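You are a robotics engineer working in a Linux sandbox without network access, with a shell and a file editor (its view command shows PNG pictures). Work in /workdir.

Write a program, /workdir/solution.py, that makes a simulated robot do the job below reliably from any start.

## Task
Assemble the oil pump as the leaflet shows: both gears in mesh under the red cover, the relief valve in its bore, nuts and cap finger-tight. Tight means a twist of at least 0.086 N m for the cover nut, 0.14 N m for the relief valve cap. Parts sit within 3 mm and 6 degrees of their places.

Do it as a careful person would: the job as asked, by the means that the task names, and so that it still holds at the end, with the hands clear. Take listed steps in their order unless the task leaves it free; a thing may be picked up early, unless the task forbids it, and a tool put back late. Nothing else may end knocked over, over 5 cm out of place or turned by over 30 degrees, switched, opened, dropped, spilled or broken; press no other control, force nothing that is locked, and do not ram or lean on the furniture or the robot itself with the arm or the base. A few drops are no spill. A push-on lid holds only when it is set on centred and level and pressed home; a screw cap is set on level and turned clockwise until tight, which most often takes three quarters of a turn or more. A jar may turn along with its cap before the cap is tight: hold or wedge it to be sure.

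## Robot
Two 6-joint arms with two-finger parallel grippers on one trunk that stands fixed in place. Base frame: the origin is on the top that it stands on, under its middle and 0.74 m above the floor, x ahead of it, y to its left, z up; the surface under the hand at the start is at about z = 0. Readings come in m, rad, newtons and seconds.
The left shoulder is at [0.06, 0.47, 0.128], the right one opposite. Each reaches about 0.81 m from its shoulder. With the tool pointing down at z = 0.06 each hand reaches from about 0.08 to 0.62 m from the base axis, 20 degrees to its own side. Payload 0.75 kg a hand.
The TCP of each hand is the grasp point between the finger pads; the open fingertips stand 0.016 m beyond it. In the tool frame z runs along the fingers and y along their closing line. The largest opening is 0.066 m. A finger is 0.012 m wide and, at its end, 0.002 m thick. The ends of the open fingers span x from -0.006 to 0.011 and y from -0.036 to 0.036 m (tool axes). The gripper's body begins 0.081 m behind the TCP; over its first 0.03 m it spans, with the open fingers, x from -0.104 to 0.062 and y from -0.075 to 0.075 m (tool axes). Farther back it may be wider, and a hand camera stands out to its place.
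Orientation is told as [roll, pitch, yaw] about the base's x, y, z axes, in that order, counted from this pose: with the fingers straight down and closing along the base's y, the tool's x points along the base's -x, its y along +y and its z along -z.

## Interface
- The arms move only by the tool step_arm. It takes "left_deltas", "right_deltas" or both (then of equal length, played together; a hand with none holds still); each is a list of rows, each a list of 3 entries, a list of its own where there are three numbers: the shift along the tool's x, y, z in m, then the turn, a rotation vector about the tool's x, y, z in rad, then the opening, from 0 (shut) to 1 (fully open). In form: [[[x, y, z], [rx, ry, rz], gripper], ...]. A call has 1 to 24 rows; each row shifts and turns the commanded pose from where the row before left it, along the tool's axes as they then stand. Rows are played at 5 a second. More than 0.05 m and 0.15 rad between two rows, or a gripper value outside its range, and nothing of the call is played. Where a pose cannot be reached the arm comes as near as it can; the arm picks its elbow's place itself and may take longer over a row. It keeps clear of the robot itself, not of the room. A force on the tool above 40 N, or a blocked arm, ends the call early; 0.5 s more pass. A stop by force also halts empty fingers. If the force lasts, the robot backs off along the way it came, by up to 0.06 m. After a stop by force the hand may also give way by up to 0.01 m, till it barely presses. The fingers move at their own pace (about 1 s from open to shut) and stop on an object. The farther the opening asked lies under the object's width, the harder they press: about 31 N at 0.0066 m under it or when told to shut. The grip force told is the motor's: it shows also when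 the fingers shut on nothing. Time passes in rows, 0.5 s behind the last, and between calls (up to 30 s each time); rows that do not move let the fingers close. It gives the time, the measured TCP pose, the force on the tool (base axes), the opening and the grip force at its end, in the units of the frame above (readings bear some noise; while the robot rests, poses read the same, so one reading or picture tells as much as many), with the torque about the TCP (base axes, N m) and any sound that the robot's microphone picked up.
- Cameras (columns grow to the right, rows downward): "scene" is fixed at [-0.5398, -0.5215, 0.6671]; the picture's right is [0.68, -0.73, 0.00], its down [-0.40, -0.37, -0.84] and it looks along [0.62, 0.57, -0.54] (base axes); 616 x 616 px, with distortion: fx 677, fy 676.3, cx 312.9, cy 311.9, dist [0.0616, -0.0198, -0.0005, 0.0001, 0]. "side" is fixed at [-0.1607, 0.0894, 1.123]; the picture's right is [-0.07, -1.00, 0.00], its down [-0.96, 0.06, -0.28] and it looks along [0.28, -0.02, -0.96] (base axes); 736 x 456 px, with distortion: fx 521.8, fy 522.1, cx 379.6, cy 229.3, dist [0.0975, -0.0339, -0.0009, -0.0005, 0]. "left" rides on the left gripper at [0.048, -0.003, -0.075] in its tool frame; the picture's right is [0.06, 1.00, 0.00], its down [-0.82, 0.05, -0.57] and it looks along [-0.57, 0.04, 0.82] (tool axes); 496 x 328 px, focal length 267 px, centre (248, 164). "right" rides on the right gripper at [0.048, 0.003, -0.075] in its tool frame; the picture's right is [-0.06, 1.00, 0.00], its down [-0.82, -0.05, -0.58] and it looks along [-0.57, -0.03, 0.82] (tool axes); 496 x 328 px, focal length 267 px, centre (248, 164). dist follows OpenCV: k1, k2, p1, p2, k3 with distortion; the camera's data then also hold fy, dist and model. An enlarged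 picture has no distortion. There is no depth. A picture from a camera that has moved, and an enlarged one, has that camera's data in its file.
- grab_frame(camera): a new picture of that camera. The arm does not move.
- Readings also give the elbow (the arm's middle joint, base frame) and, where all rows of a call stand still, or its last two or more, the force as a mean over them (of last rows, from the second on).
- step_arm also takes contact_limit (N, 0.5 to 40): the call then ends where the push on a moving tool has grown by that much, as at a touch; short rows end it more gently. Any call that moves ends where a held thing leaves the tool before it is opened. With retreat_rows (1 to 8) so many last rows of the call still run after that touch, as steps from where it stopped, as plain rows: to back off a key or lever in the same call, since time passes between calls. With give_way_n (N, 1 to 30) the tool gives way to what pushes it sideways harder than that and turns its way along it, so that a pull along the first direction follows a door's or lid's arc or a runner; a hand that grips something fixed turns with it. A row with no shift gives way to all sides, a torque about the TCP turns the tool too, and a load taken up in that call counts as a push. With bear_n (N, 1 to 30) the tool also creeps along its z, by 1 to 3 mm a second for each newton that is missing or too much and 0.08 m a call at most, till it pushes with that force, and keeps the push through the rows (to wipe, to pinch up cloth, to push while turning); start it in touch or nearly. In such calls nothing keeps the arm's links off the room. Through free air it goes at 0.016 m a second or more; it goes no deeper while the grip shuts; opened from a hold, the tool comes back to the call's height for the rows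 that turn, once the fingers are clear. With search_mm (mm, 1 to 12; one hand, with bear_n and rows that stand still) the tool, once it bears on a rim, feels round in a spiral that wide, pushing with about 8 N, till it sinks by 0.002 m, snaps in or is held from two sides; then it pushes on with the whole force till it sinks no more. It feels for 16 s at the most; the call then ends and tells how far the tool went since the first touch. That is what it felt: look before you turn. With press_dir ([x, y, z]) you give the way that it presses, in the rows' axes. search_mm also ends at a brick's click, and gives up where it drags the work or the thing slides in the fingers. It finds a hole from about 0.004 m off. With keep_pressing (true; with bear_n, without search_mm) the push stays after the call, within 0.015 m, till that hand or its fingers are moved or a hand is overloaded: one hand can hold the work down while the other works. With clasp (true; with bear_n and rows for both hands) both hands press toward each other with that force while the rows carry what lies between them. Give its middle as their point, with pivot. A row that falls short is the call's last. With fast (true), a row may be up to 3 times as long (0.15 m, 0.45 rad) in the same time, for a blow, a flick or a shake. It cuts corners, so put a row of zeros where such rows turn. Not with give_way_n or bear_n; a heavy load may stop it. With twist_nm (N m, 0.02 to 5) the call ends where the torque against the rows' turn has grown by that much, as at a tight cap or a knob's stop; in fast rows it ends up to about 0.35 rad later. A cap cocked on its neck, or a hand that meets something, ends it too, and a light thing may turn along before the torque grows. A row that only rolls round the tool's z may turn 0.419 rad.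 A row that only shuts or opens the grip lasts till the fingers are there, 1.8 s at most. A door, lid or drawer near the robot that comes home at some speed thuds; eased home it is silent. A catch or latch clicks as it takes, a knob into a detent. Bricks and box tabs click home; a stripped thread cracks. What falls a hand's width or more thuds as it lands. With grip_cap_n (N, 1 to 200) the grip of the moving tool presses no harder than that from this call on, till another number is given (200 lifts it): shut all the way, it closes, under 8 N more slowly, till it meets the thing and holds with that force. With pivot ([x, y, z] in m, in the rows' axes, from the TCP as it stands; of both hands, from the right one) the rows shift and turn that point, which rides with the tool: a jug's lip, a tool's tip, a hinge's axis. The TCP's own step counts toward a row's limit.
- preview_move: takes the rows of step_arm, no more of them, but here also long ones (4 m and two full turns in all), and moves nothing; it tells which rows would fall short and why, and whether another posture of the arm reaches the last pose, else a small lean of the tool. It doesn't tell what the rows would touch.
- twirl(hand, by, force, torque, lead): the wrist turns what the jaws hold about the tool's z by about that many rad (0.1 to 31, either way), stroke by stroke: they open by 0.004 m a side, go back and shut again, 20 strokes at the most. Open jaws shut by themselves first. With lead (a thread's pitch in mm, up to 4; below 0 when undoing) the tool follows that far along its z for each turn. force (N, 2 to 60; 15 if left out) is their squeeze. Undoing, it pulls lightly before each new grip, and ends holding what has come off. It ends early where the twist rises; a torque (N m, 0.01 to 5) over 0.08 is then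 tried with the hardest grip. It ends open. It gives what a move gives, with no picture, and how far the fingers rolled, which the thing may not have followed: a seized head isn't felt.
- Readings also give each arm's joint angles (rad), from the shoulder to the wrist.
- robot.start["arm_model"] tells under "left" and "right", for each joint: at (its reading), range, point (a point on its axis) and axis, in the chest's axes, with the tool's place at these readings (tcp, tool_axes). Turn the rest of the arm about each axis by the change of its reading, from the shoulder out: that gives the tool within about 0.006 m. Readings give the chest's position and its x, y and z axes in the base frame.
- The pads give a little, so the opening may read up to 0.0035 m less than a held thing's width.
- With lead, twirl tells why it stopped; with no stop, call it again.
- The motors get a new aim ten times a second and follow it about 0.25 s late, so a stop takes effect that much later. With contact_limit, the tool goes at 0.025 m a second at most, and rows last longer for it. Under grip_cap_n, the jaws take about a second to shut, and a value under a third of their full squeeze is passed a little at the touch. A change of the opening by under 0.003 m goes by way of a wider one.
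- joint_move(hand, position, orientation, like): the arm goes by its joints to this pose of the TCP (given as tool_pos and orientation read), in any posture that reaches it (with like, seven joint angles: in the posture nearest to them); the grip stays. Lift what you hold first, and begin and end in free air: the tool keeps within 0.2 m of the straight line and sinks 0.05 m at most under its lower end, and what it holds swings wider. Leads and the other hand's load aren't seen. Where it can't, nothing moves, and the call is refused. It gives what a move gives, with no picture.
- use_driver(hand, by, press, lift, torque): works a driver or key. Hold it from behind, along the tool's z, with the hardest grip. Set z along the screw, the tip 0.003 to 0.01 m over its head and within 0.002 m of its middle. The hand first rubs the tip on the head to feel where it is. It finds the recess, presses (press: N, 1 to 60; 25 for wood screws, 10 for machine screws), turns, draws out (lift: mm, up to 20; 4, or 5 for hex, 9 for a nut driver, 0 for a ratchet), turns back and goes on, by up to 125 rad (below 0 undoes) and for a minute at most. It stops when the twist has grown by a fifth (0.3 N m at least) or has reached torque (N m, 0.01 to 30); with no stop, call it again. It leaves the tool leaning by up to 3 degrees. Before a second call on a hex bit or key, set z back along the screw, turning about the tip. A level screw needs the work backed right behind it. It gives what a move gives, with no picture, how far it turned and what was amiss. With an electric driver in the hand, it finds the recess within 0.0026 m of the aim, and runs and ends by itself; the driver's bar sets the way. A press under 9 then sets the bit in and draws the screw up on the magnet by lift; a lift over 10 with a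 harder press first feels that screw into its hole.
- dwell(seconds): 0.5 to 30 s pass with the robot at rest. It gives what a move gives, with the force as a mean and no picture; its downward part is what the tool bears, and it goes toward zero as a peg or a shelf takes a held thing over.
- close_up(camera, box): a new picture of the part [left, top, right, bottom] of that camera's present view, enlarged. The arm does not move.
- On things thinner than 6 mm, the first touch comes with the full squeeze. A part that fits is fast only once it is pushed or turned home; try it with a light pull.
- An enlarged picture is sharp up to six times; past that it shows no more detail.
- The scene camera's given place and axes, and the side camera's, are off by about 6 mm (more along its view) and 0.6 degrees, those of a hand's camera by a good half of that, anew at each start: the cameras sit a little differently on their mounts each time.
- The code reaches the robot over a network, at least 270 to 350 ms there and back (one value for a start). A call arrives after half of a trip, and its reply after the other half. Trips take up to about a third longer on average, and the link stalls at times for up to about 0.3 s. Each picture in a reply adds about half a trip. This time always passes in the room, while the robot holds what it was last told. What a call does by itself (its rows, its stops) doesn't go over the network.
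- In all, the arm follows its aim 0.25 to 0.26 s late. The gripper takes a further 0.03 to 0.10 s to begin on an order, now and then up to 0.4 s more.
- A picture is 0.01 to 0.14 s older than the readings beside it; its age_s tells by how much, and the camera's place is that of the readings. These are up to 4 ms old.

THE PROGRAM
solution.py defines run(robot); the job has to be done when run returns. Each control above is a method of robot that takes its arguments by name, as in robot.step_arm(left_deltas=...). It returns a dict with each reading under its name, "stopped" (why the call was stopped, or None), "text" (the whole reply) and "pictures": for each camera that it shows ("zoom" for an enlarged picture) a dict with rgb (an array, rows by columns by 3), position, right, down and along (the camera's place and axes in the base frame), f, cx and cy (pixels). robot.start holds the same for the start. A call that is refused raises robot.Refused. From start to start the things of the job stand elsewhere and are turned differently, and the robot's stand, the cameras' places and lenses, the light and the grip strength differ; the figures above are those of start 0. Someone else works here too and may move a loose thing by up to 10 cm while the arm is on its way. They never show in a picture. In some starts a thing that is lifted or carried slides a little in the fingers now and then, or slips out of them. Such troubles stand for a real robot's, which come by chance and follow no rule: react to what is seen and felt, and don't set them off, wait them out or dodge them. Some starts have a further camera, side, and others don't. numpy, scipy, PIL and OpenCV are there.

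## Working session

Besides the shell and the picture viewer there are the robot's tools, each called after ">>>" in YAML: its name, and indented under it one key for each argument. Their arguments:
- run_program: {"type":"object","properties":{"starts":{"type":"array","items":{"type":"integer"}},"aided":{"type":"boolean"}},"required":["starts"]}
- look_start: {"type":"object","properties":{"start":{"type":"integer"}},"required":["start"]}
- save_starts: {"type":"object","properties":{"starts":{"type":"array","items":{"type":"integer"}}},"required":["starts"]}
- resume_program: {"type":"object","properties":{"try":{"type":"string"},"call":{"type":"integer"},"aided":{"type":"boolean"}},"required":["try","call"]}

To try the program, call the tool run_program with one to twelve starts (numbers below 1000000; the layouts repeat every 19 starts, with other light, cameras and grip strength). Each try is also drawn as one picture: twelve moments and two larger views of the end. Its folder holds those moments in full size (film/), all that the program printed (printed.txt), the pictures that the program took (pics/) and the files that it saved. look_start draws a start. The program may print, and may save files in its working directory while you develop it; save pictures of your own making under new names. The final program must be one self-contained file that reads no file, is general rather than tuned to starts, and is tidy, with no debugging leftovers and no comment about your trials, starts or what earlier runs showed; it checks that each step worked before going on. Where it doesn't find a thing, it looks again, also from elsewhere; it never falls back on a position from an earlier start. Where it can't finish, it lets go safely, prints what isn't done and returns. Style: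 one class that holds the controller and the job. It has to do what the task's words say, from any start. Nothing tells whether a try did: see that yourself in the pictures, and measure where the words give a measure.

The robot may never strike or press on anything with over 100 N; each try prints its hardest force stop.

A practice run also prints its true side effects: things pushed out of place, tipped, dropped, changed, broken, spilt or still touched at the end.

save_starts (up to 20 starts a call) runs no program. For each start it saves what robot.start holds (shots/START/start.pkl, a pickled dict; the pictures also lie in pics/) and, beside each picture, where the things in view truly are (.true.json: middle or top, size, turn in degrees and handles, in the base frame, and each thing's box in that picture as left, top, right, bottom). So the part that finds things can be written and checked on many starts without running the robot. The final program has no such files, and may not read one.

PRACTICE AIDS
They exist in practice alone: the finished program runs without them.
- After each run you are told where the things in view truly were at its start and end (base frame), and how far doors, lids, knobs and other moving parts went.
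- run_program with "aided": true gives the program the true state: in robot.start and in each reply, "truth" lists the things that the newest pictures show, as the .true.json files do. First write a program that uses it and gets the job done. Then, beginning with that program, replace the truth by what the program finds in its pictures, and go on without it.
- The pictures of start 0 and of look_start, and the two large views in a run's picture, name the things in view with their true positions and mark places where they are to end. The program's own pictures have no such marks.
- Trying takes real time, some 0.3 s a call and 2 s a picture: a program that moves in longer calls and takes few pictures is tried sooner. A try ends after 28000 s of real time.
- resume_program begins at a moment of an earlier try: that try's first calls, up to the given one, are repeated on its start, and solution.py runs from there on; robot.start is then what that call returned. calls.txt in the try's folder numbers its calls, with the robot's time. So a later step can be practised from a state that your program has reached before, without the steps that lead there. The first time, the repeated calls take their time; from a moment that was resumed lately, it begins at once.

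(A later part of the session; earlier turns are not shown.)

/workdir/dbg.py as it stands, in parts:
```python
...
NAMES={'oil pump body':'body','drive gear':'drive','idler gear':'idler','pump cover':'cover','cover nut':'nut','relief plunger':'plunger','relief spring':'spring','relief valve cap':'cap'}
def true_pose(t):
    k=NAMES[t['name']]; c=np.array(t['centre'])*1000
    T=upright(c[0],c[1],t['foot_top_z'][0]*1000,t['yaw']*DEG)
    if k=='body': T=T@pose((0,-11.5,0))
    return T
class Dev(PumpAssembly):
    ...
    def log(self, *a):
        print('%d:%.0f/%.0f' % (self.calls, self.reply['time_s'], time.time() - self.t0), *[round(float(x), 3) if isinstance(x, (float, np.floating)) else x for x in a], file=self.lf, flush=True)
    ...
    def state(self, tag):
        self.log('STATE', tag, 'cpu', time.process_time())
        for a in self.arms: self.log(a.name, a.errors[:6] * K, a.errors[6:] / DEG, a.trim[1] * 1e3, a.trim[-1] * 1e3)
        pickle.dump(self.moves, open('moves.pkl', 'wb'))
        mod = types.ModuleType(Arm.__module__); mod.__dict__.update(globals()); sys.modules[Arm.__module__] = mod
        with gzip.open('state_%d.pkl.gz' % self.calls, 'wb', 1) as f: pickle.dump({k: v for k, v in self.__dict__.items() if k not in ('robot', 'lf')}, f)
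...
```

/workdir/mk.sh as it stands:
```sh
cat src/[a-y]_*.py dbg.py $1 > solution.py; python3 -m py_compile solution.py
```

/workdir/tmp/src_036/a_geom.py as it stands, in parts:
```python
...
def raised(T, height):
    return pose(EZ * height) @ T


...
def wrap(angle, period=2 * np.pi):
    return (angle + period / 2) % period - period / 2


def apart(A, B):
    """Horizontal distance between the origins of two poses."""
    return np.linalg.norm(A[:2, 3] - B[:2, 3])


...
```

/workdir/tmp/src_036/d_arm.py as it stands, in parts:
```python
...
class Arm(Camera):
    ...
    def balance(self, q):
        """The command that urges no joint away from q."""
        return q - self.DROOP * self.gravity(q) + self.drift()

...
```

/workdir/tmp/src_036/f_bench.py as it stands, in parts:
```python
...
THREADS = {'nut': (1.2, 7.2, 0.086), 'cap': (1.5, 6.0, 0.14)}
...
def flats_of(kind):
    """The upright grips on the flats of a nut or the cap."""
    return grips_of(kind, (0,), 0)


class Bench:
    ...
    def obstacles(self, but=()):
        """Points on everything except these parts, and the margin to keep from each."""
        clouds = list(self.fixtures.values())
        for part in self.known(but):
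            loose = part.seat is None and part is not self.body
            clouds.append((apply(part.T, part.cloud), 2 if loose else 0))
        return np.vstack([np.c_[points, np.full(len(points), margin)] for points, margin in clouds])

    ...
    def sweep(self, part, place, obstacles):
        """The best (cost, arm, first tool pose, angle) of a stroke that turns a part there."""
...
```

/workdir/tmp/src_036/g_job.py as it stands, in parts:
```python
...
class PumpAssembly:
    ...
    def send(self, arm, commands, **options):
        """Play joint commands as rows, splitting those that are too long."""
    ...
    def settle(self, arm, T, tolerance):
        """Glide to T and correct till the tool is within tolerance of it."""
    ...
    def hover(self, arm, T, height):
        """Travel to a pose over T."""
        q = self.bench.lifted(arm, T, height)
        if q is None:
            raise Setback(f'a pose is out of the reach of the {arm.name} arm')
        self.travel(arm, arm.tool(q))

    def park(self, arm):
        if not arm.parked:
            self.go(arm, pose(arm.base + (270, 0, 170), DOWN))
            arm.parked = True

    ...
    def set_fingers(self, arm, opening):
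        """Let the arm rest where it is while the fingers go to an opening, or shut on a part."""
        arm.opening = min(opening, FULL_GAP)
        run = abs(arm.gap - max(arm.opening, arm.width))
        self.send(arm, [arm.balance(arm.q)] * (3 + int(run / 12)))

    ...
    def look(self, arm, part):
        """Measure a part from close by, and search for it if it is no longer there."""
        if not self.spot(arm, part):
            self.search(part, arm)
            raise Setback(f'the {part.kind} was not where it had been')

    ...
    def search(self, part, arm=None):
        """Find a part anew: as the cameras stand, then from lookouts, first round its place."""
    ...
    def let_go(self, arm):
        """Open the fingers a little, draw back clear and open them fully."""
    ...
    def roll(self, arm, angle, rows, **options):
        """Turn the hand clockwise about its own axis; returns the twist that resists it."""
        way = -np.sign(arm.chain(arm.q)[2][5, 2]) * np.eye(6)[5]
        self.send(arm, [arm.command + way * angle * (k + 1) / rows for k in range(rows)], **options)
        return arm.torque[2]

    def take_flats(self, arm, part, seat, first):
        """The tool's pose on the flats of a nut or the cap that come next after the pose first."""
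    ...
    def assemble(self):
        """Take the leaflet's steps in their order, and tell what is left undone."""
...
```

View /workdir/runs/036_start15502/film.png

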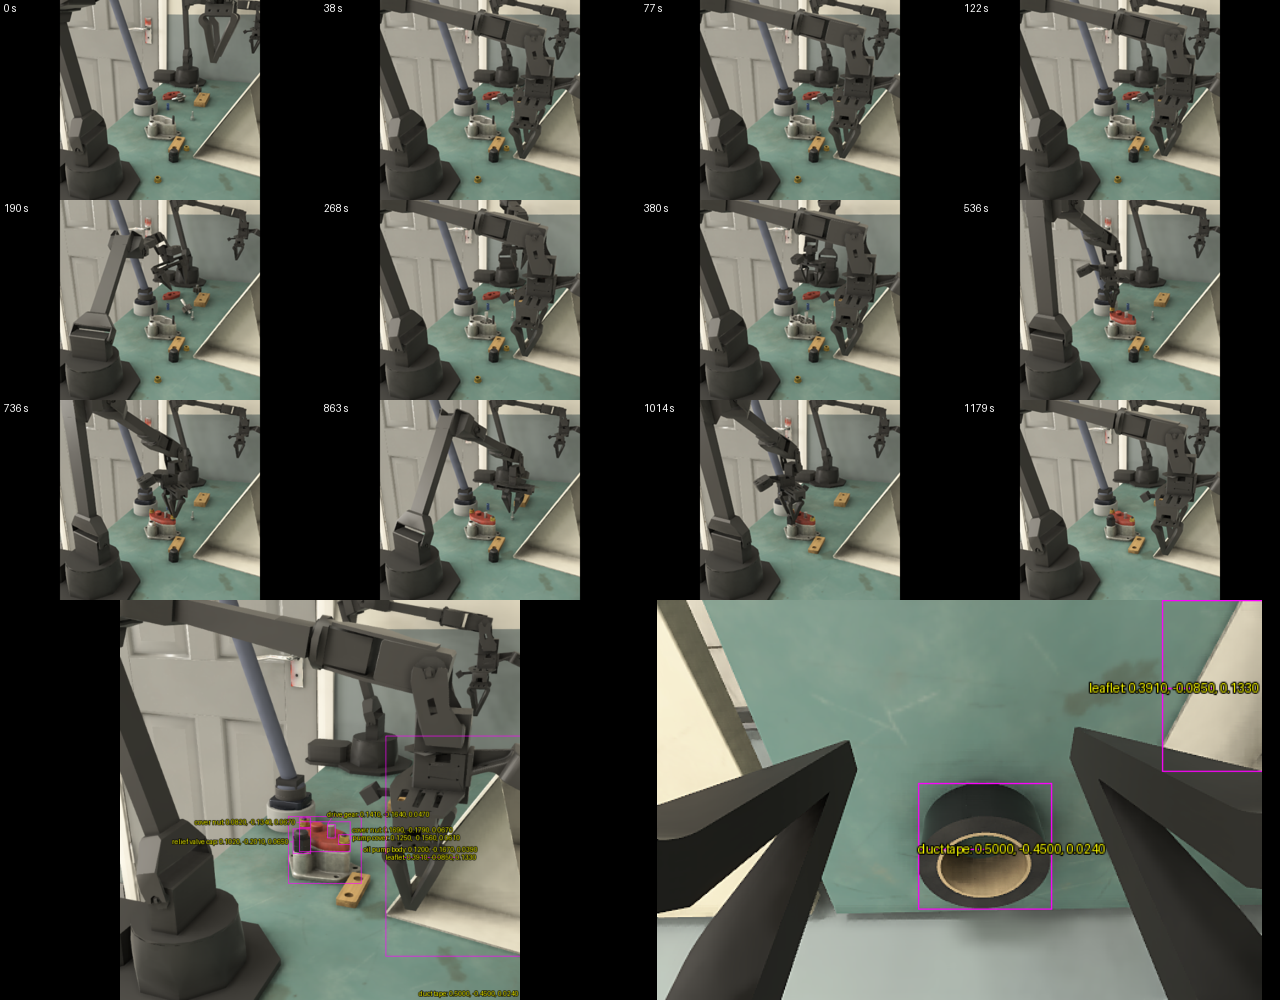

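```bash
cd /workdir; cat > audit.py <<'EOF'
def audit(j):
    def rel(arm,part):
        r=j.robot.grab_frame(camera=arm.name); tr=r['truth']; j.calls+=1
        b=[t for t in tr if t['name']=='oil pump body'][0]
        p=min((t for t in tr if NAMES.get(t['name'])==part.kind),key=lambda t:apart(true_pose(t),part.T))
        return p['yaw']-b['yaw'],b['yaw']
    def twist(arm,a):
        t=[j.roll(arm,a,2)]
        for _ in range(2): j.send(arm,[arm.command]*3); t.append(arm.torque[2])
        return round(float(np.mean(t)),3)
    for part,seat,_ in j.steps:
        if part.kind not in THREADS: continue
        j.bench.letdowns=[]
        _,arm,first,whole=j.bench.sweep(part,part.T[:3,3],j.bench.obstacles([part])); g=flats_of(part.kind)[0]
        arm.width,arm.opening=g.width,g.loose; j.hover(arm,first,25); j.look(arm,j.body)
        free=[twist(arm,0.04) for _ in range(4)]
        T=j.take_flats(arm,part,seat,first); j.settle(arm,raised(T,12),1.5); j.settle(arm,T,.8); T=j.take_flats(arm,part,seat,first); j.settle(arm,T,.8)
        r0,b0=rel(arm,part); j.set_fingers(arm,0); out=[]
        for k in range(14):
            t=twist(arm,0.03); r,b=rel(arm,part); out.append((t,round(wrap(r0-r,360)),round(wrap(b0-b,360))))
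            if out[-1][1]>=4 or t>0.33 or out[-1][2]>4: break
        j.log('AUDIT',part.kind,'free',np.mean(free[1:]),out); j.send(arm,[arm.balance(arm.q)]); j.let_go(arm)
    for a in j.arms: j.park(a)
def run(robot):
    j=Dev(robot)
    try: j.assemble(); j.state('end'); audit(j)
    except Exception as e: print(repr(e)); j.log(traceback.format_exc())
EOF
sh mk.sh audit.py
```

```text
(no output)
```

>>> run_program:
  starts: [112,113,107,111,116,117,118,122,123,124,130,135]
  aided: true

```text
start 112: the program ran to its end; ended at 1393 s after 804 calls; force stops 0; side effects: none; picture: runs/037_start112/film.png
truly, at the start (base frame, m): oil pump body middle [0.121, -0.161, 0.039], turned 156.0 degrees; drive gear middle [0.098, 0.16, 0.018], turned -96.0 degrees; idler gear middle [0.157, 0.283, 0.025], turned 51.0 degrees; pump cover middle [0.048, 0.21, 0.013], turned -116.0 degrees; relief plunger middle [0.202, -0.018, 0.018], turned 38.0 degrees; relief spring middle [0.081, 0.051, 0.014], turned -156.0 degrees; cover nut middle [0.234, -0.239, 0.006], turned -1.0 degrees; cover nut middle [0.201, -0.407, 0.006], turned 93.0 degrees; relief valve cap middle [0.213, -0.304, 0.017], turned -87.0 degrees; duct tape middle [0.5, -0.45, 0.024], turned -78.0 degrees; leaflet middle [0.391, -0.085, 0.133], turned -100.0 degrees
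truly, at the end (base frame, m): oil pump body middle [0.118, -0.167, 0.039], turned 155.0 degrees; drive gear middle [0.139, -0.164, 0.047], turned 36.0 degrees; idler gear middle [0.107, -0.149, 0.037], turned -32.0 degrees; pump cover middle [0.123, -0.157, 0.061], turned 155.0 degrees; relief plunger middle [0.102, -0.202, 0.052], turned 41.0 degrees; relief spring middle [0.102, -0.203, 0.062], turned -122.0 degrees; cover nut middle [0.079, -0.136, 0.067], turned 108.0 degrees; cover nut middle [0.168, -0.177, 0.067], turned 169.0 degrees; relief valve cap middle [0.102, -0.202, 0.065], turned 11.0 degrees; duct tape middle [0.5, -0.45, 0.024], turned -78.0 degrees; leaflet middle [0.391, -0.085, 0.133], turned -100.0 degrees
The oil pump is assembled.

start 113: the program ran to its end; ended at 1304 s after 733 calls; force stops 0; side effects: none; picture: runs/037_start113/film.png
truly, at the start (base frame, m): oil pump body middle [0.236, 0.107, 0.039], turned 83.0 degrees; drive gear middle [0.107, -0.017, 0.035], turned 92.0 degrees; idler gear middle [0.221, 0.411, 0.025], turned -96.0 degrees; pump cover middle [0.049, 0.327, 0.013], turned 33.0 degrees; relief plunger middle [0.135, -0.1, 0.018], turned 71.0 degrees; relief spring middle [-0.001, -0.163, 0.014], turned 48.0 degrees; cover nut middle [0.241, -0.292, 0.006], turned 48.0 degrees; cover nut middle [0.089, -0.251, 0.006], turned 167.0 degrees; relief valve cap middle [0.116, -0.341, 0.017], turned 83.0 degrees; leaflet middle [0.415, 0.158, 0.133], turned -90.0 degrees; duct tape middle [0.5, -0.35, 0.024], turned -78.0 degrees
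truly, at the end (base frame, m): oil pump body middle [0.232, 0.112, 0.039], turned 82.0 degrees; drive gear middle [0.241, 0.094, 0.047], turned -160.0 degrees; idler gear middle [0.246, 0.128, 0.037], turned -162.0 degrees; pump cover middle [0.243, 0.11, 0.061], turned 82.0 degrees; relief plunger middle [0.193, 0.118, 0.052], turned 18.0 degrees; relief spring middle [0.194, 0.118, 0.062], turned 162.0 degrees; cover nut middle [0.25, 0.159, 0.067], turned -58.0 degrees; cover nut middle [0.236, 0.062, 0.067], turned -114.0 degrees; relief valve cap middle [0.193, 0.118, 0.065], turned -113.0 degrees; duct tape middle [0.5, -0.35, 0.024], turned -78.0 degrees; leaflet middle [0.415, 0.158, 0.133], turned -90.0 degrees
The oil pump is assembled.

start 107: the program ran to its end; ended at 1295 s after 768 calls; force stops 0; side effects: none; picture: runs/037_start107/film.png
truly, at the start (base frame, m): oil pump body middle [0.193, 0.005, 0.039], turned 12.0 degrees; drive gear middle [0.279, 0.379, 0.035], turned -128.0 degrees; idler gear middle [0.101, 0.198, 0.025], turned -76.0 degrees; pump cover middle [0.101, 0.289, 0.013], turned 7.0 degrees; relief plunger middle [0.258, 0.131, 0.018], turned -104.0 degrees; relief spring middle [0.041, -0.094, 0.014], turned 72.0 degrees; cover nut middle [-0.003, -0.216, 0.006], turned -84.0 degrees; cover nut middle [0.099, -0.126, 0.006], turned 53.0 degrees; relief valve cap middle [0.275, -0.154, 0.017], turned -123.0 degrees; leaflet middle [0.455, 0.107, 0.133], turned -91.0 degrees; duct tape middle [0.5, -0.35, 0.024], turned -78.0 degrees
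truly, at the end (base frame, m): oil pump body middle [0.188, 0.005, 0.039], turned 12.0 degrees; drive gear middle [0.173, -0.01, 0.047], turned -105.0 degrees; idler gear middle [0.208, -0.003, 0.037], turned -141.0 degrees; pump cover middle [0.19, -0.007, 0.061], turned 11.0 degrees; relief plunger middle [0.181, 0.042, 0.052], turned -127.0 degrees; relief spring middle [0.181, 0.043, 0.062], turned 68.0 degrees; cover nut middle [0.239, 0.003, 0.067], turned -38.0 degrees; cover nut middle [0.143, -0.016, 0.067], turned -64.0 degrees; relief valve cap middle [0.18, 0.042, 0.065], turned 147.0 degrees; duct tape middle [0.5, -0.35, 0.024], turned -78.0 degrees; leaflet middle [0.455, 0.107, 0.133], turned -91.0 degrees
The oil pump is assembled.

start 111: the program ran to its end; ended at 1226 s after 707 calls; force stops 0; side effects: none; picture: runs/037_start111/film.png
truly, at the start (base frame, m): oil pump body middle [0.147, -0.063, 0.039], turned 174.0 degrees; drive gear middle [0.028, -0.13, 0.035], turned -3.0 degrees; idler gear middle [0.22, -0.378, 0.025], turned 162.0 degrees; pump cover middle [0.217, -0.2, 0.013], turned 15.0 degrees; relief plunger middle [0.289, 0.049, 0.018], turned 157.0 degrees; relief spring middle [0.019, 0.075, 0.014], turned 88.0 degrees; cover nut middle [0.115, 0.102, 0.006], turned -16.0 degrees; cover nut middle [0.174, 0.275, 0.006], turned -115.0 degrees; relief valve cap middle [0.168, 0.148, 0.017], turned 9.0 degrees; door lever middle [0.511, -0.672, 0.281], turned to -0.0 degrees (shut 0.0, open 40.0)
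truly, at the end (base frame, m): oil pump body middle [0.146, -0.071, 0.039], turned 170.0 degrees; drive gear middle [0.165, -0.062, 0.047], turned 65.0 degrees; idler gear middle [0.131, -0.056, 0.037], turned 150.0 degrees; pump cover middle [0.148, -0.059, 0.061], turned 170.0 degrees; relief plunger middle [0.14, -0.109, 0.052], turned -63.0 degrees; relief spring middle [0.14, -0.109, 0.062], turned 79.0 degrees; cover nut middle [0.196, -0.068, 0.067], turned -118.0 degrees; cover nut middle [0.1, -0.051, 0.067], turned -117.0 degrees; relief valve cap middle [0.14, -0.109, 0.065], turned 31.0 degrees; door lever middle [0.511, -0.672, 0.281], turned to -0.0 degrees (shut 0.0, open 40.0)
truly, parts that move: door lever turns from 0 (shut) to 40 (open) degrees: -0 at the start, -0 to -0 on the way, -0 at the end
The oil pump is assembled.

start 116: the program ran to its end; ended at 1281 s after 744 calls; force stops 0; side effects: none; picture: runs/037_start116/film.png
truly, at the start (base frame, m): oil pump body middle [0.203, -0.011, 0.039], turned 114.0 degrees; drive gear middle [0.118, -0.195, 0.035], turned -60.0 degrees; idler gear middle [0.182, 0.279, 0.025], turned -38.0 degrees; pump cover middle [0.092, 0.167, 0.013], turned -32.0 degrees; relief plunger middle [0.318, -0.403, 0.018], turned -127.0 degrees; relief spring middle [0.215, -0.137, 0.014], turned 153.0 degrees; cover nut middle [0.05, -0.103, 0.006], turned 62.0 degrees; cover nut middle [0.067, -0.255, 0.006], turned -72.0 degrees; relief valve cap middle [0.274, -0.124, 0.017], turned -3.0 degrees; leaflet middle [0.44, -0.085, 0.133], turned -92.0 degrees; duct tape middle [0.5, -0.45, 0.024], turned -78.0 degrees
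truly, at the end (base frame, m): oil pump body middle [0.2, -0.011, 0.039], turned 109.0 degrees; drive gear middle [0.217, -0.024, 0.047], turned -70.0 degrees; idler gear middle [0.205, 0.009, 0.037], turned -53.0 degrees; pump cover middle [0.211, -0.007, 0.061], turned 109.0 degrees; relief plunger middle [0.164, -0.024, 0.052], turned -111.0 degrees; relief spring middle [0.164, -0.023, 0.062], turned 133.0 degrees; cover nut middle [0.195, 0.039, 0.067], turned 47.0 degrees; cover nut middle [0.227, -0.054, 0.067], turned -117.0 degrees; relief valve cap middle [0.164, -0.024, 0.065], turned -161.0 degrees; duct tape middle [0.5, -0.45, 0.024], turned -78.0 degrees; leaflet middle [0.44, -0.085, 0.133], turned -92.0 degrees
The oil pump is assembled.

start 117: the program ran to its end; ended at 1337 s after 761 calls; force stops 0; side effects: none; picture: runs/037_start117/film.png
truly, at the start (base frame, m): oil pump body middle [0.094, -0.198, 0.039], turned 147.0 degrees; drive gear middle [0.085, -0.016, 0.035], turned 68.0 degrees; idler gear middle [0.235, 0.399, 0.025], turned 71.0 degrees; pump cover middle [0.129, 0.204, 0.013], turned 170.0 degrees; relief plunger middle [0.272, -0.032, 0.018], turned 49.0 degrees; relief spring middle [0.143, -0.085, 0.014], turned -3.0 degrees; cover nut middle [0.119, -0.362, 0.006], turned 52.0 degrees; cover nut middle [0.39, -0.204, 0.006], turned 2.0 degrees; relief valve cap middle [0.235, 0.025, 0.017], turned -41.0 degrees; leaflet middle [0.447, 0.059, 0.133], turned -80.0 degrees; duct tape middle [0.5, -0.35, 0.024], turned -78.0 degrees
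truly, at the end (base frame, m): oil pump body middle [0.093, -0.204, 0.039], turned 145.0 degrees; drive gear middle [0.114, -0.204, 0.047], turned -155.0 degrees; idler gear middle [0.085, -0.184, 0.037], turned -79.0 degrees; pump cover middle [0.1, -0.194, 0.061], turned 145.0 degrees; relief plunger middle [0.07, -0.235, 0.052], turned 36.0 degrees; cover nut middle [0.059, -0.166, 0.067], turned -66.0 degrees; cover nut middle [0.139, -0.223, 0.067], turned -142.0 degrees; relief valve cap middle [0.07, -0.235, 0.065], turned -50.0 degrees; duct tape middle [0.5, -0.35, 0.024], turned -78.0 degrees; leaflet middle [0.447, 0.059, 0.133], turned -80.0 degrees
The oil pump is assembled.

start 118: the program ran to its end; ended at 1215 s after 739 calls; force stops 0; side effects: none; picture: runs/037_start118/film.png
truly, at the start (base frame, m): oil pump body middle [0.152, -0.289, 0.039], turned -172.0 degrees; drive gear middle [0.159, 0.113, 0.035], turned 33.0 degrees; idler gear middle [0.297, 0.398, 0.025], turned -116.0 degrees; pump cover middle [0.053, 0.256, 0.013], turned 173.0 degrees; relief plunger middle [0.112, 0.061, 0.018], turned -175.0 degrees; relief spring middle [0.302, -0.248, 0.014], turned -60.0 degrees; cover nut middle [0.006, -0.136, 0.006], turned 123.0 degrees; cover nut middle [0.214, -0.01, 0.006], turned 26.0 degrees; relief valve cap middle [0.13, -0.073, 0.017], turned 128.0 degrees; duct tape middle [0.5, -0.35, 0.024], turned -78.0 degrees; leaflet middle [0.435, 0.082, 0.133], turned -108.0 degrees
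truly, at the end (base frame, m): oil pump body middle [0.149, -0.29, 0.039], turned -174.0 degrees; drive gear middle [0.165, -0.277, 0.047], turned -39.0 degrees; idler gear middle [0.13, -0.281, 0.037], turned -111.0 degrees; pump cover middle [0.148, -0.279, 0.061], turned -174.0 degrees; relief plunger middle [0.153, -0.329, 0.052], turned -174.0 degrees; relief spring middle [0.153, -0.328, 0.062], turned 11.0 degrees; cover nut middle [0.196, -0.274, 0.067], turned -163.0 degrees; cover nut middle [0.099, -0.284, 0.067], turned -55.0 degrees; relief valve cap middle [0.153, -0.329, 0.065], turned 159.0 degrees; duct tape middle [0.5, -0.35, 0.024], turned -78.0 degrees; leaflet middle [0.435, 0.082, 0.133], turned -108.0 degrees
The oil pump is assembled.

start 122: the program ran to its end; ended at 1227 s after 756 calls; force stops 0; side effects: none; picture: runs/037_start122/film.png
truly, at the start (base frame, m): oil pump body middle [0.133, -0.013, 0.039], turned -176.0 degrees; drive gear middle [0.031, -0.327, 0.028], turned -179.0 degrees; idler gear middle [0.161, -0.123, 0.025], turned -94.0 degrees; pump cover middle [0.203, -0.274, 0.013], turned 35.0 degrees; relief plunger middle [0.025, -0.104, 0.018], turned -116.0 degrees; relief spring middle [0.104, 0.257, 0.014], turned 96.0 degrees; cover nut middle [0.247, 0.09, 0.006], turned -126.0 degrees; cover nut middle [0.198, 0.348, 0.006], turned 70.0 degrees; relief valve cap middle [0.114, 0.121, 0.017], turned -137.0 degrees
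truly, at the end (base frame, m): oil pump body middle [0.129, -0.007, 0.039], turned 176.0 degrees; drive gear middle [0.148, 0.004, 0.047], turned 55.0 degrees; idler gear middle [0.113, 0.006, 0.037], turned -153.0 degrees; pump cover middle [0.131, 0.005, 0.061], turned 176.0 degrees; relief plunger middle [0.126, -0.045, 0.052], turned -2.0 degrees; relief spring middle [0.127, -0.045, 0.062], turned -135.0 degrees; cover nut middle [0.179, 0.001, 0.067], turned 116.0 degrees; cover nut middle [0.081, 0.008, 0.067], turned 82.0 degrees; relief valve cap middle [0.126, -0.045, 0.065], turned -20.0 degrees
The oil pump is assembled.

start 123: the program ran to its end; ended at 1261 s after 739 calls; force stops 0; side effects: none; picture: runs/037_start123/film.png
truly, at the start (base frame, m): oil pump body middle [0.052, -0.165, 0.039], turned 16.0 degrees; drive gear middle [0.25, 0.159, 0.035], turned -86.0 degrees; idler gear middle [0.14, 0.105, 0.025], turned -156.0 degrees; pump cover middle [0.139, 0.334, 0.013], turned 96.0 degrees; relief plunger middle [0.163, -0.27, 0.018], turned -125.0 degrees; relief spring middle [0.026, -0.307, 0.014], turned -66.0 degrees; cover nut middle [0.217, -0.024, 0.006], turned 146.0 degrees; cover nut middle [0.228, -0.092, 0.006], turned -35.0 degrees; relief valve cap middle [0.158, -0.051, 0.017], turned -8.0 degrees; duct tape middle [0.5, -0.35, 0.024], turned -78.0 degrees; leaflet middle [0.438, -0.025, 0.133], turned -95.0 degrees
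truly, at the end (base frame, m): oil pump body middle [0.053, -0.173, 0.039], turned 15.0 degrees; drive gear middle [0.04, -0.188, 0.047], turned -150.0 degrees; idler gear middle [0.073, -0.179, 0.037], turned -55.0 degrees; pump cover middle [0.057, -0.183, 0.061], turned 14.0 degrees; relief plunger middle [0.044, -0.135, 0.052], turned 120.0 degrees; relief spring middle [0.043, -0.135, 0.062], turned 125.0 degrees; cover nut middle [0.104, -0.171, 0.067], turned -168.0 degrees; cover nut middle [0.009, -0.196, 0.067], turned 120.0 degrees; relief valve cap middle [0.044, -0.135, 0.065], turned -118.0 degrees; duct tape middle [0.5, -0.35, 0.024], turned -78.0 degrees
The oil pump is assembled.

start 124: the program ran to its end; ended at 1367 s after 770 calls; force stops 0; side effects: none; picture: runs/037_start124/film.png
truly, at the start (base frame, m): oil pump body middle [0.172, 0.052, 0.039], turned -84.0 degrees; drive gear middle [0.111, 0.313, 0.02], turned 88.0 degrees; idler gear middle [0.313, 0.318, 0.025], turned 16.0 degrees; pump cover middle [0.079, 0.215, 0.013], turned 165.0 degrees; relief plunger middle [0.028, -0.277, 0.018], turned -177.0 degrees; relief spring middle [0.207, -0.072, 0.014], turned -75.0 degrees; cover nut middle [0.052, -0.096, 0.006], turned 31.0 degrees; cover nut middle [0.157, -0.234, 0.006], turned -33.0 degrees; relief valve cap middle [0.109, -0.349, 0.017], turned 127.0 degrees; leaflet middle [0.382, -0.086, 0.133], turned -89.0 degrees; duct tape middle [0.5, -0.4, 0.024], turned -78.0 degrees
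truly, at the end (base frame, m): oil pump body middle [0.172, 0.052, 0.039], turned -90.0 degrees; drive gear middle [0.161, 0.069, 0.047], turned 44.0 degrees; idler gear middle [0.161, 0.034, 0.037], turned 117.0 degrees; pump cover middle [0.161, 0.051, 0.061], turned -90.0 degrees; relief plunger middle [0.211, 0.052, 0.052], turned -112.0 degrees; relief spring middle [0.211, 0.052, 0.062], turned 44.0 degrees; cover nut middle [0.161, 0.101, 0.067], turned 24.0 degrees; cover nut middle [0.16, 0.003, 0.067], turned -64.0 degrees; relief valve cap middle [0.211, 0.051, 0.065], turned -90.0 degrees; duct tape middle [0.5, -0.4, 0.024], turned -78.0 degrees; leaflet middle [0.382, -0.086, 0.133], turned -89.0 degrees
The oil pump is assembled.

start 130: the program ran to its end; ended at 1178 s after 687 calls; force stops 0; side effects: none; picture: runs/037_start130/film.png
truly, at the start (base frame, m): oil pump body middle [0.147, -0.063, 0.039], turned 174.0 degrees; drive gear middle [0.028, -0.13, 0.035], turned -3.0 degrees; idler gear middle [0.22, -0.378, 0.025], turned 162.0 degrees; pump cover middle [0.217, -0.2, 0.013], turned 15.0 degrees; relief plunger middle [0.289, 0.049, 0.018], turned 157.0 degrees; relief spring middle [0.019, 0.075, 0.014], turned 88.0 degrees; cover nut middle [0.115, 0.102, 0.006], turned -16.0 degrees; cover nut middle [0.174, 0.275, 0.006], turned -115.0 degrees; relief valve cap middle [0.168, 0.148, 0.017], turned 9.0 degrees
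truly, at the end (base frame, m): oil pump body middle [0.147, -0.07, 0.039], turned 171.0 degrees; drive gear middle [0.166, -0.061, 0.047], turned 66.0 degrees; idler gear middle [0.131, -0.056, 0.037], turned 151.0 degrees; pump cover middle [0.149, -0.058, 0.061], turned 171.0 degrees; relief plunger middle [0.14, -0.108, 0.052], turned -76.0 degrees; relief spring middle [0.14, -0.107, 0.062], turned 80.0 degrees; cover nut middle [0.1, -0.051, 0.067], turned 19.0 degrees; cover nut middle [0.197, -0.066, 0.067], turned 97.0 degrees; relief valve cap middle [0.141, -0.108, 0.065], turned 118.0 degrees; door lever middle [0.511, -0.672, 0.281], turned to -0.0 degrees (shut 0.0, open 40.0)
truly, parts that move: door lever turns from 0 (shut) to 40 (open) degrees: -0 at the start, -0 to -0 on the way, -0 at the end
The oil pump is assembled.

start 135: the program ran to its end; ended at 1223 s after 721 calls; force stops 0; side effects: none; picture: runs/037_start135/film.png
truly, at the start (base frame, m): oil pump body middle [0.203, -0.011, 0.039], turned 114.0 degrees; drive gear middle [0.118, -0.195, 0.035], turned -60.0 degrees; idler gear middle [0.182, 0.279, 0.025], turned -38.0 degrees; pump cover middle [0.092, 0.167, 0.013], turned -32.0 degrees; relief plunger middle [0.318, -0.403, 0.018], turned -127.0 degrees; relief spring middle [0.215, -0.137, 0.014], turned 153.0 degrees; cover nut middle [0.05, -0.103, 0.006], turned 62.0 degrees; cover nut middle [0.067, -0.255, 0.006], turned -72.0 degrees; relief valve cap middle [0.274, -0.124, 0.017], turned -3.0 degrees; leaflet middle [0.44, -0.085, 0.133], turned -92.0 degrees; duct tape middle [0.5, -0.45, 0.024], turned -78.0 degrees
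truly, at the end (base frame, m): oil pump body middle [0.2, -0.01, 0.039], turned 112.0 degrees; drive gear middle [0.217, -0.022, 0.047], turned -67.0 degrees; idler gear middle [0.204, 0.01, 0.037], turned -51.0 degrees; pump cover middle [0.21, -0.006, 0.061], turned 112.0 degrees; relief plunger middle [0.165, -0.024, 0.052], turned -105.0 degrees; relief spring middle [0.164, -0.023, 0.062], turned 138.0 degrees; cover nut middle [0.192, 0.04, 0.067], turned 35.0 degrees; cover nut middle [0.229, -0.051, 0.067], turned -113.0 degrees; relief valve cap middle [0.164, -0.024, 0.065], turned -152.0 degrees; duct tape middle [0.5, -0.45, 0.024], turned -78.0 degrees; leaflet middle [0.44, -0.085, 0.133], turned -92.0 degrees
The oil pump is assembled.
```

```bash
cd /workdir && cp tmp/good_036.py solution.py && cmp solution.py tmp/good_036.py && echo restored; for d in runs/037*; do echo $d; grep -h AUDIT $d/log.txt | cut -c1-900; done
```

```text
restored
runs/037_start107
664:1130/1626 AUDIT nut free 0.027 [(0.137, 1, 0), (0.2, 1, 0), (0.203, 2, 0), (0.217, 2, 1), (0.22, 4, 1)]
712:1205/1708 AUDIT nut free 0.039 [(0.103, 1, 0), (0.173, 2, 0), (0.127, 3, 0), (0.19, 4, 0)]
762:1280/1792 AUDIT cap free 0.011 [(0.253, 1, 0), (0.28, 1, 1), (0.32, 3, 1), (0.29, 3, 2), (0.317, 4, 2)]
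runs/037_start111
618:1098/1623 AUDIT nut free 0.033 [(0.147, 0, 0), (0.087, 1, 0), (0.12, 3, 0), (0.14, 4, 0)]
666:1163/1714 AUDIT nut free 0.019 [(0.15, 0, 0), (0.057, 0, 1), (0.19, 1, 1), (0.21, 2, 1), (0.153, 3, 1), (0.177, 4, 1)]
702:1213/1771 AUDIT cap free 0.034 [(0.16, 1, 0), (0.25, 3, 0), (0.153, 4, 1)]
runs/037_start112
704:1254/1747 AUDIT nut free 0.028 [(0.087, 0, 0), (0.09, 0, 0), (0.137, 1, 0), (0.143, 2, 0), (0.18, 2, 0), (0.137, 3, 0), (0.177, 4, 0)]
757:1322/1848 AUDIT nut free 0.038 [(0.053, 0, 0), (0.097, 1, 0), (0.133, 1, 0), (0.21, 2, 0), (0.15, 3, 0), (0.15, 3, 0), (0.187, 4, 0)]
797:1377/1911 AUDIT cap free 0.026 [(0.22, 0, 1), (0.223, 1, 1), (0.257, 3, 1), (0.27, 4, 2)]
runs/037_start113
634:1166/1703 AUDIT nut free 0.033 [(0.11, 0, 0), (0.12, 0, 0), (0.18, 1, 0), (0.193, 1, 0), (0.197, 1, 1), (0.207, 2, 1), (0.193, 2, 1), (0.187, 3, 1), (0.187, 4, 1)]
686:1234/1798 AUDIT nut free 0.005 [(0.107, 0, 0), (0.13, 0, 0), (0.137, 1, 0), (0.157, 2, 0), (0.15, 3, 0), (0.127, 3, 0), (0.15, 4, 0)]
727:1289/1868 AUDIT cap free 0.037 [(0.26, 0, 0), (0.287, 1, 1), (0.257, 2, 1), (0.223, 4, 1)]
runs/037_start116
633:1111/1644 AUDIT nut free 0.026 [(0.08, 0, 0), (0.16, 1, 0), (0.127, 1, 0), (0.207, 2, 0), (0.203, 3, 0), (0.177, 3, 1), (0.213, 3, 1), (0.177, 4, 1)]
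691:1201/1756 AUDIT nut free 0.019 [(0.083, 0, 0), (0.093, 1, 0), (0.14, 1, 0), (0.19, 2, 0), (0.18, 2, 1), (0.197, 3, 1), (0.143, 4, 1)]
738:1265/1841 AUDIT cap free 0.003 [(0.23, 0, 0), (0.277, 0, 1), (0.287, 2, 1), (0.28, 3, 1), (0.273, 4, 2)]
runs/037_start117
673:1207/1705 AUDIT nut free 0.032 [(0.13, 0, 0), (0.147, 1, 0), (0.167, 2, 0), (0.26, 3, 0), (0.207, 3, 1), (0.293, 5, 1)]
714:1264/1778 AUDIT nut free 0.007 [(0.123, 1, 0), (0.183, 1, 0), (0.24, 3, 0), (0.237, 4, 0)]
755:1320/1838 AUDIT cap free 0.01 [(0.283, 0, 0), (0.303, 2, 0), (0.2, 4, 0)]
runs/037_start118
644:1088/1621 AUDIT nut free -0.001 [(0.157, 1, 0), (0.18, 2, 0), (0.147, 3, 0), (0.19, 4, 0)]
694:1151/1705 AUDIT nut free -0.015 [(0.1, 0, 0), (0.21, 1, 0), (0.13, 2, 0), (0.227, 2, 1), (0.213, 3, 1), (0.23, 4, 1)]
734:1202/1772 AUDIT cap free 0.02 [(0.223, 0, 0), (0.273, 2, 0), (0.233, 3, 0), (0.243, 5, 0)]
runs/037_start122
657:1074/1629 AUDIT nut free 0.042 [(0.11, 0, 0), (0.147, 1, 0), (0.18, 1, 0), (0.17, 2, 0), (0.177, 3, 0), (0.21, 3, 0), (0.193, 4, 0)]
702:1141/1703 AUDIT nut free 0.009 [(0.13, 1, 0), (0.163, 2, 0), (0.16, 3, 0), (0.17, 5, 0)]
750:1213/1784 AUDIT cap free -0.004 [(0.283, 0, 1), (0.253, 0, 2), (0.297, 2, 2), (0.26, 2, 3), (0.25, 4, 3)]
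runs/037_start123
649:1133/1705 AUDIT nut free -0.004 [(0.123, 0, 0), (0.13, 0, 0), (0.127, 1, 0), (0.147, 3, 0), (0.18, 3, 0), (0.187, 5, 0)]
693:1192/1788 AUDIT nut free 0.047 [(0.137, 0, 0), (0.123, 0, 0), (0.113, 2, 0), (0.19, 3, 0), (0.203, 4, 0)]
733:1247/1858 AUDIT cap free 0.037 [(0.233, 0, 0), (0.267, 0, 1), (0.307, 2, 1), (0.287, 4, 1)]
runs/037_start124
659:1206/1795 AUDIT nut free 0.019 [(0.157, 0, 0), (0.14, 1, 0), (0.157, 1, 0), (0.16, 2, 0), (0.177, 3, 0), (0.197, 3, 1), (0.21, 4, 1)]
716:1290/1901 AUDIT nut free 0.013 [(0.08, 0, 0), (0.177, 1, 0), (0.16, 0, 1), (0.183, 1, 1), (0.193, 2, 1), (0.193, 3, 1), (0.19, 4, 1)]
764:1353/1980 AUDIT cap free 0.006 [(0.2, -1, 1), (0.237, 0, 1), (0.32, 1, 1), (0.307, 2, 2), (0.377, 2, 3)]
runs/037_start130
599:1055/1629 AUDIT nut free 0.014 [(0.153, 0, 0), (0.157, 2, 0), (0.147, 3, 0), (0.173, 3, 1), (0.123, 5, 1)]
640:1110/1700 AUDIT nut free 0.029 [(0.077, 0, 0), (0.127, 1, 0), (0.163, 2, 0), (0.167, 4, 0)]
681:1164/1771 AUDIT cap free 0.007 [(0.15, 1, 0), (0.267, 1, 1), (0.19, 3, 1), (0.207, 5, 1)]
runs/037_start135
632:1088/1557 AUDIT nut free 0.031 [(0.163, 1, 0), (0.11, 1, 1), (0.153, 2, 1), (0.237, 3, 1), (0.233, 4, 1)]
679:1159/1637 AUDIT nut free 0.01 [(0.1, 0, 1), (0.153, 1, 1), (0.163, 2, 1), (0.187, 3, 1), (0.197, 4, 1)]
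715:1208/1697 AUDIT cap free 0.016 [(0.24, 1, 0), (0.253, 2, 0), (0.247, 4, 0)]
```

```bash
cd /workdir && cat audit.py; cat ev.sh; cat fin.sh; cat mk.sh
```

```text
def audit(j):
    def rel(arm,part):
        r=j.robot.grab_frame(camera=arm.name); tr=r['truth']; j.calls+=1
        b=[t for t in tr if t['name']=='oil pump body'][0]
        p=min((t for t in tr if NAMES.get(t['name'])==part.kind),key=lambda t:apart(true_pose(t),part.T))
        return p['yaw']-b['yaw'],b['yaw']
    def twist(arm,a):
        t=[j.roll(arm,a,2)]
        for _ in range(2): j.send(arm,[arm.command]*3); t.append(arm.torque[2])
        return round(float(np.mean(t)),3)
    for part,seat,_ in j.steps:
        if part.kind not in THREADS: continue
        j.bench.letdowns=[]
        _,arm,first,whole=j.bench.sweep(part,part.T[:3,3],j.bench.obstacles([part])); g=flats_of(part.kind)[0]
        arm.width,arm.opening=g.width,g.loose; j.hover(arm,first,25); j.look(arm,j.body)
        free=[twist(arm,0.04) for _ in range(4)]
        T=j.take_flats(arm,part,seat,first); j.settle(arm,raised(T,12),1.5); j.settle(arm,T,.8); T=j.take_flats(arm,part,seat,first); j.settle(arm,T,.8)
        r0,b0=rel(arm,part); j.set_fingers(arm,0); out=[]
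        for k in range(14):
            t=twist(arm,0.03); r,b=rel(arm,part); out.append((t,round(wrap(r0-r,360)),round(wrap(b0-b,360))))
            if out[-1][1]>=4 or t>0.33 or out[-1][2]>4: break
        j.log('AUDIT',part.kind,'free',np.mean(free[1:]),out); j.send(arm,[arm.balance(arm.q)]); j.let_go(arm)
    for a in j.arms: j.park(a)
def run(robot):
    j=Dev(robot)
    try: j.assemble(); j.state('end'); audit(j)
    except Exception as e: print(repr(e)); j.log(traceback.format_exc())
# events of a batch
for d in runs/$1_*; do echo "== $d $(grep -m1 ' force' $d/log.txt | cut -d' ' -f5) $(tail -1 $d/printed.txt | cut -c1-60) $(grep 'STATE end' $d/log.txt | cut -d' ' -f1)"; grep "SETBACK\|lost_\|HIDDEN\|DRAG" $d/log.txt | cut -c1-120 | head -${2:-10}; done
cat src/[a-y]_*.py | grep -v '#DBG$' > solution.py; python3 -m py_compile solution.py
cat src/[a-y]_*.py dbg.py $1 > solution.py; python3 -m py_compile solution.py
```

```bash
cd /workdir && grep -n "TWIST_MARGIN\|THREADS" solution.py; n=$(grep -n "def roll" solution.py | cut -d: -f1); sed -n "$((n-5)),$((n+190))p" solution.py
```

```text
1105:THREADS = {'nut': (1.2, 7.2, 0.086), 'cap': (1.5, 6.0, 0.14)}
1106:TWIST_MARGIN = 0.07  # for the wrist's friction, which shows in the twist that is read
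1147:    pads, cloud, grips = pose((0 if kind in THREADS else -3, 0, -PAD_Z)), Part(kind).cloud, []
1150:            skew = abs(wrap(turn, 60)) if kind in THREADS and z > 2 else 0
1957:        short = self.lower(arm, raised(T, -1), 3 if part.kind in THREADS else 5, enough) - 1
1998:                       for part, seat, _ in self.steps[len(self.fitted):] if part.kind in THREADS)
2043:        pitch, rest, _ = THREADS.get(part.kind, (1, 0, 0))
2057:        rest = THREADS[part.kind][1] if part.kind in THREADS else 0
2103:            snug = np.mean(twists[-4:]) >= tight + TWIST_MARGIN
2110:        pitch, _, tight = THREADS[part.kind]
2171:        return part.kind not in THREADS or self.screw(part, seat)
                part.seat = upright(*seat[:2, 3], z, yaw_of(found))
                return height
        part.seat = None
        raise Setback(f'the {part.kind} is not on its seat')

    def roll(self, arm, angle, rows, **options):
        """Turn the hand clockwise about its own axis; returns the twist that resists it."""
        way = -np.sign(arm.chain(arm.q)[2][5, 2]) * np.eye(6)[5]
        self.send(arm, [arm.command + way * angle * (k + 1) / rows for k in range(rows)], **options)
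        return arm.torque[2]

    def take_flats(self, arm, part, seat, first):
        """The tool's pose on the flats of a nut or the cap that come next after the pose first."""
        found = self.look_on_body(arm, part, 3.0, 0.3)
        if found is None:
            raise Setback(f'the {part.kind} is not on its thread')
        self.body.T, self.body.landmark = self.body.T @ upright(*(found - seat)[:2, 3]), None
        part.seat = upright(*part.seat[:3, 3], yaw_of(found))
        poses = [raised(self.body.T, 1) @ part.seat @ grip.G for grip in flats_of(part.kind)]
        return min(poses, key=lambda T: (yaw_of(first) - yaw_of(T) + 0.1) % (2 * np.pi))

    def stroke(self, arm, angle, twists, tight):
        """Turn fast while the thread runs free, then feel the twist; returns (angle, snug)."""
        self.send(arm, [arm.press(3)])
        turned, snug = np.clip(self.to_turn - 2.0, 0, angle), False
        if turned:
            self.roll(arm, turned, int(turned / 0.32) + 1, twist_nm=0.2)
        while turned < angle - 0.01 and not snug:
            step = min(0.06 if twists[-1] > 0.12 else 0.13, angle - turned)
            turned += step
            twists.append(self.roll(arm, step, 2))
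            snug = np.mean(twists[-4:]) >= tight + TWIST_MARGIN
        self.to_turn -= turned
        self.send(arm, [arm.balance(arm.q)])
        return turned, snug

    def screw(self, part, seat):
        """Run a nut or the cap down stroke by stroke; tells whether it is down and tight."""
        pitch, _, tight = THREADS[part.kind]
        _, arm, first, whole = self.bench.sweep(part, part.T[:3, 3], self.bench.obstacles([part]))
        if arm is None:
            raise Setback(f'no hand can turn the {part.kind}')
        grip = flats_of(part.kind)[0]
        self.attempt, arm.width, arm.opening = (arm, first), grip.width, grip.loose
        self.hover(arm, first, 25)
        self.look(arm, self.body)
        twists = [0, 0, 0]
        for count in range(int(50 / whole) + 3):
            T = self.take_flats(arm, part, seat, first)
            if not count:
                self.settle(arm, raised(T, 12), 1.5)
            self.settle(arm, T, 0.8)
            self.set_fingers(arm, 0)
            if not -3.5 < arm.gap - arm.width < 1:
                raise Setback(f'the fingers did not close well on the {part.kind}')
            angle = whole - wrap(yaw_of(first) - yaw_of(T)) + 0.06
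            turned, snug = self.stroke(arm, angle, twists, tight)
            height = seat[2, 3] + max(self.to_turn, 0) / (2 * np.pi) * pitch
            part.seat = upright(*seat[:2, 3], height, yaw_of(part.seat) - turned)
            if snug:
                break
            self.set_fingers(arm, grip.loose)
            self.roll(arm, -whole, 1)
        self.let_go(arm)
        return self.inspect(part, seat) < 2.5 and snug

    def recover(self):
        """After a setback, bring the hands clear and search for a part that has fallen."""
        for arm in self.arms:
            if arm.held is self.body or arm.emptied():
                part = arm.held
                self.let_go(arm)
                self.search(part, arm)
            elif not arm.held and arm.opening < FULL_GAP:
                self.let_go(arm)

    def persist(self, action, *arguments):
        """Repeat an action till it tells of success, shunning the poses that have failed."""
        trouble, self.attempt, self.bench.letdowns = None, None, []
        for _ in range(18):
            try:
                if trouble:
                    self.recover()
                trouble = None
                if action(*arguments):
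                    return
            except Lost:
                raise
            except (Setback, ValueError) as setback:
                trouble = setback
                self.bench.letdowns = self.bench.letdowns + [self.attempt] if self.attempt else []
                self.attempt = None
        raise trouble or Setback('it did not work after several tries')

    def fit(self, part, seat, engage):
        """One try at a step of the leaflet; tells whether the step is done."""
        if not self.make_room() or part.seat is None and not self.place(part, seat, engage):
            return False
        self.inspect(part, seat)
        return part.kind not in THREADS or self.screw(part, seat)

    def withdraw(self):
        """Set down what is held and bring both hands clear of the work."""
        self.recover()
        for arm in self.arms:
            if arm.held:
                self.put_down(arm)
        for arm in self.arms:
            self.park(arm)
        return True

    def assemble(self):
        """Take the leaflet's steps in their order, and tell what is left undone."""
        try:
            self.persist(self.survey)
            for part, seat, engage in self.steps:
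                self.persist(self.fit, part, seat, engage)
                self.fitted.append(part)
                self.body.shape.riders += ((part.shape, part.seat),)
            print('The oil pump is assembled.')
        except Exception as trouble:
            undone = ', '.join(part.kind for part, *_ in self.steps[len(self.fitted):])
            print(f'Not done: {undone}; {trouble}.')
        try:
            self.persist(self.withdraw)
        except Setback as setback:
            print(f'The hands are not clear: {setback}.')


def run(robot):
    PumpAssembly(robot).assemble()
```

```bash
cd /workdir && cat > tmp/aud.py <<'E'
import re,glob,sys,numpy as np
for kind,need in (('nut',.086),('cap',.14)):
    rows=[];fr=[]
    for d in sorted(glob.glob('runs/%s_*'%sys.argv[1])):
        for l in open(d+'/log.txt'):
            m=re.search(r'AUDIT (\w+) free (\S+) (.*)',l)
            if not m or m[1]!=kind: continue
            o=np.array(eval(m[3])); fr.append(float(m[2]))
            mv=o[(o[:,1]>=1)&(o[:,1]<=3)]
            if len(mv)==0: mv=o[-2:]
            rows.append((mv[:,0].mean(),float(m[2])))
    r=np.array(rows); net=r[:,0]-np.mean(fr)
    print(kind,'need',need,'free',np.mean(fr).round(3),np.std(fr).round(3),'net',net.mean().round(3),net.std().round(3),np.sort(net).round(3))
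E
python3 tmp/aud.py 037
```

```text
nut need 0.086 free 0.021 0.015 net 0.143 0.022 [0.083 0.114 0.122 0.124 0.127 0.128 0.13  0.13  0.131 0.138 0.139 0.14
 0.145 0.145 0.147 0.156 0.16  0.161 0.164 0.166 0.168 0.172 0.174 0.174]
cap need 0.14 free 0.017 0.013 net 0.251 0.038 [0.185 0.188 0.223 0.23  0.236 0.255 0.262 0.267 0.269 0.286 0.29  0.318]
```

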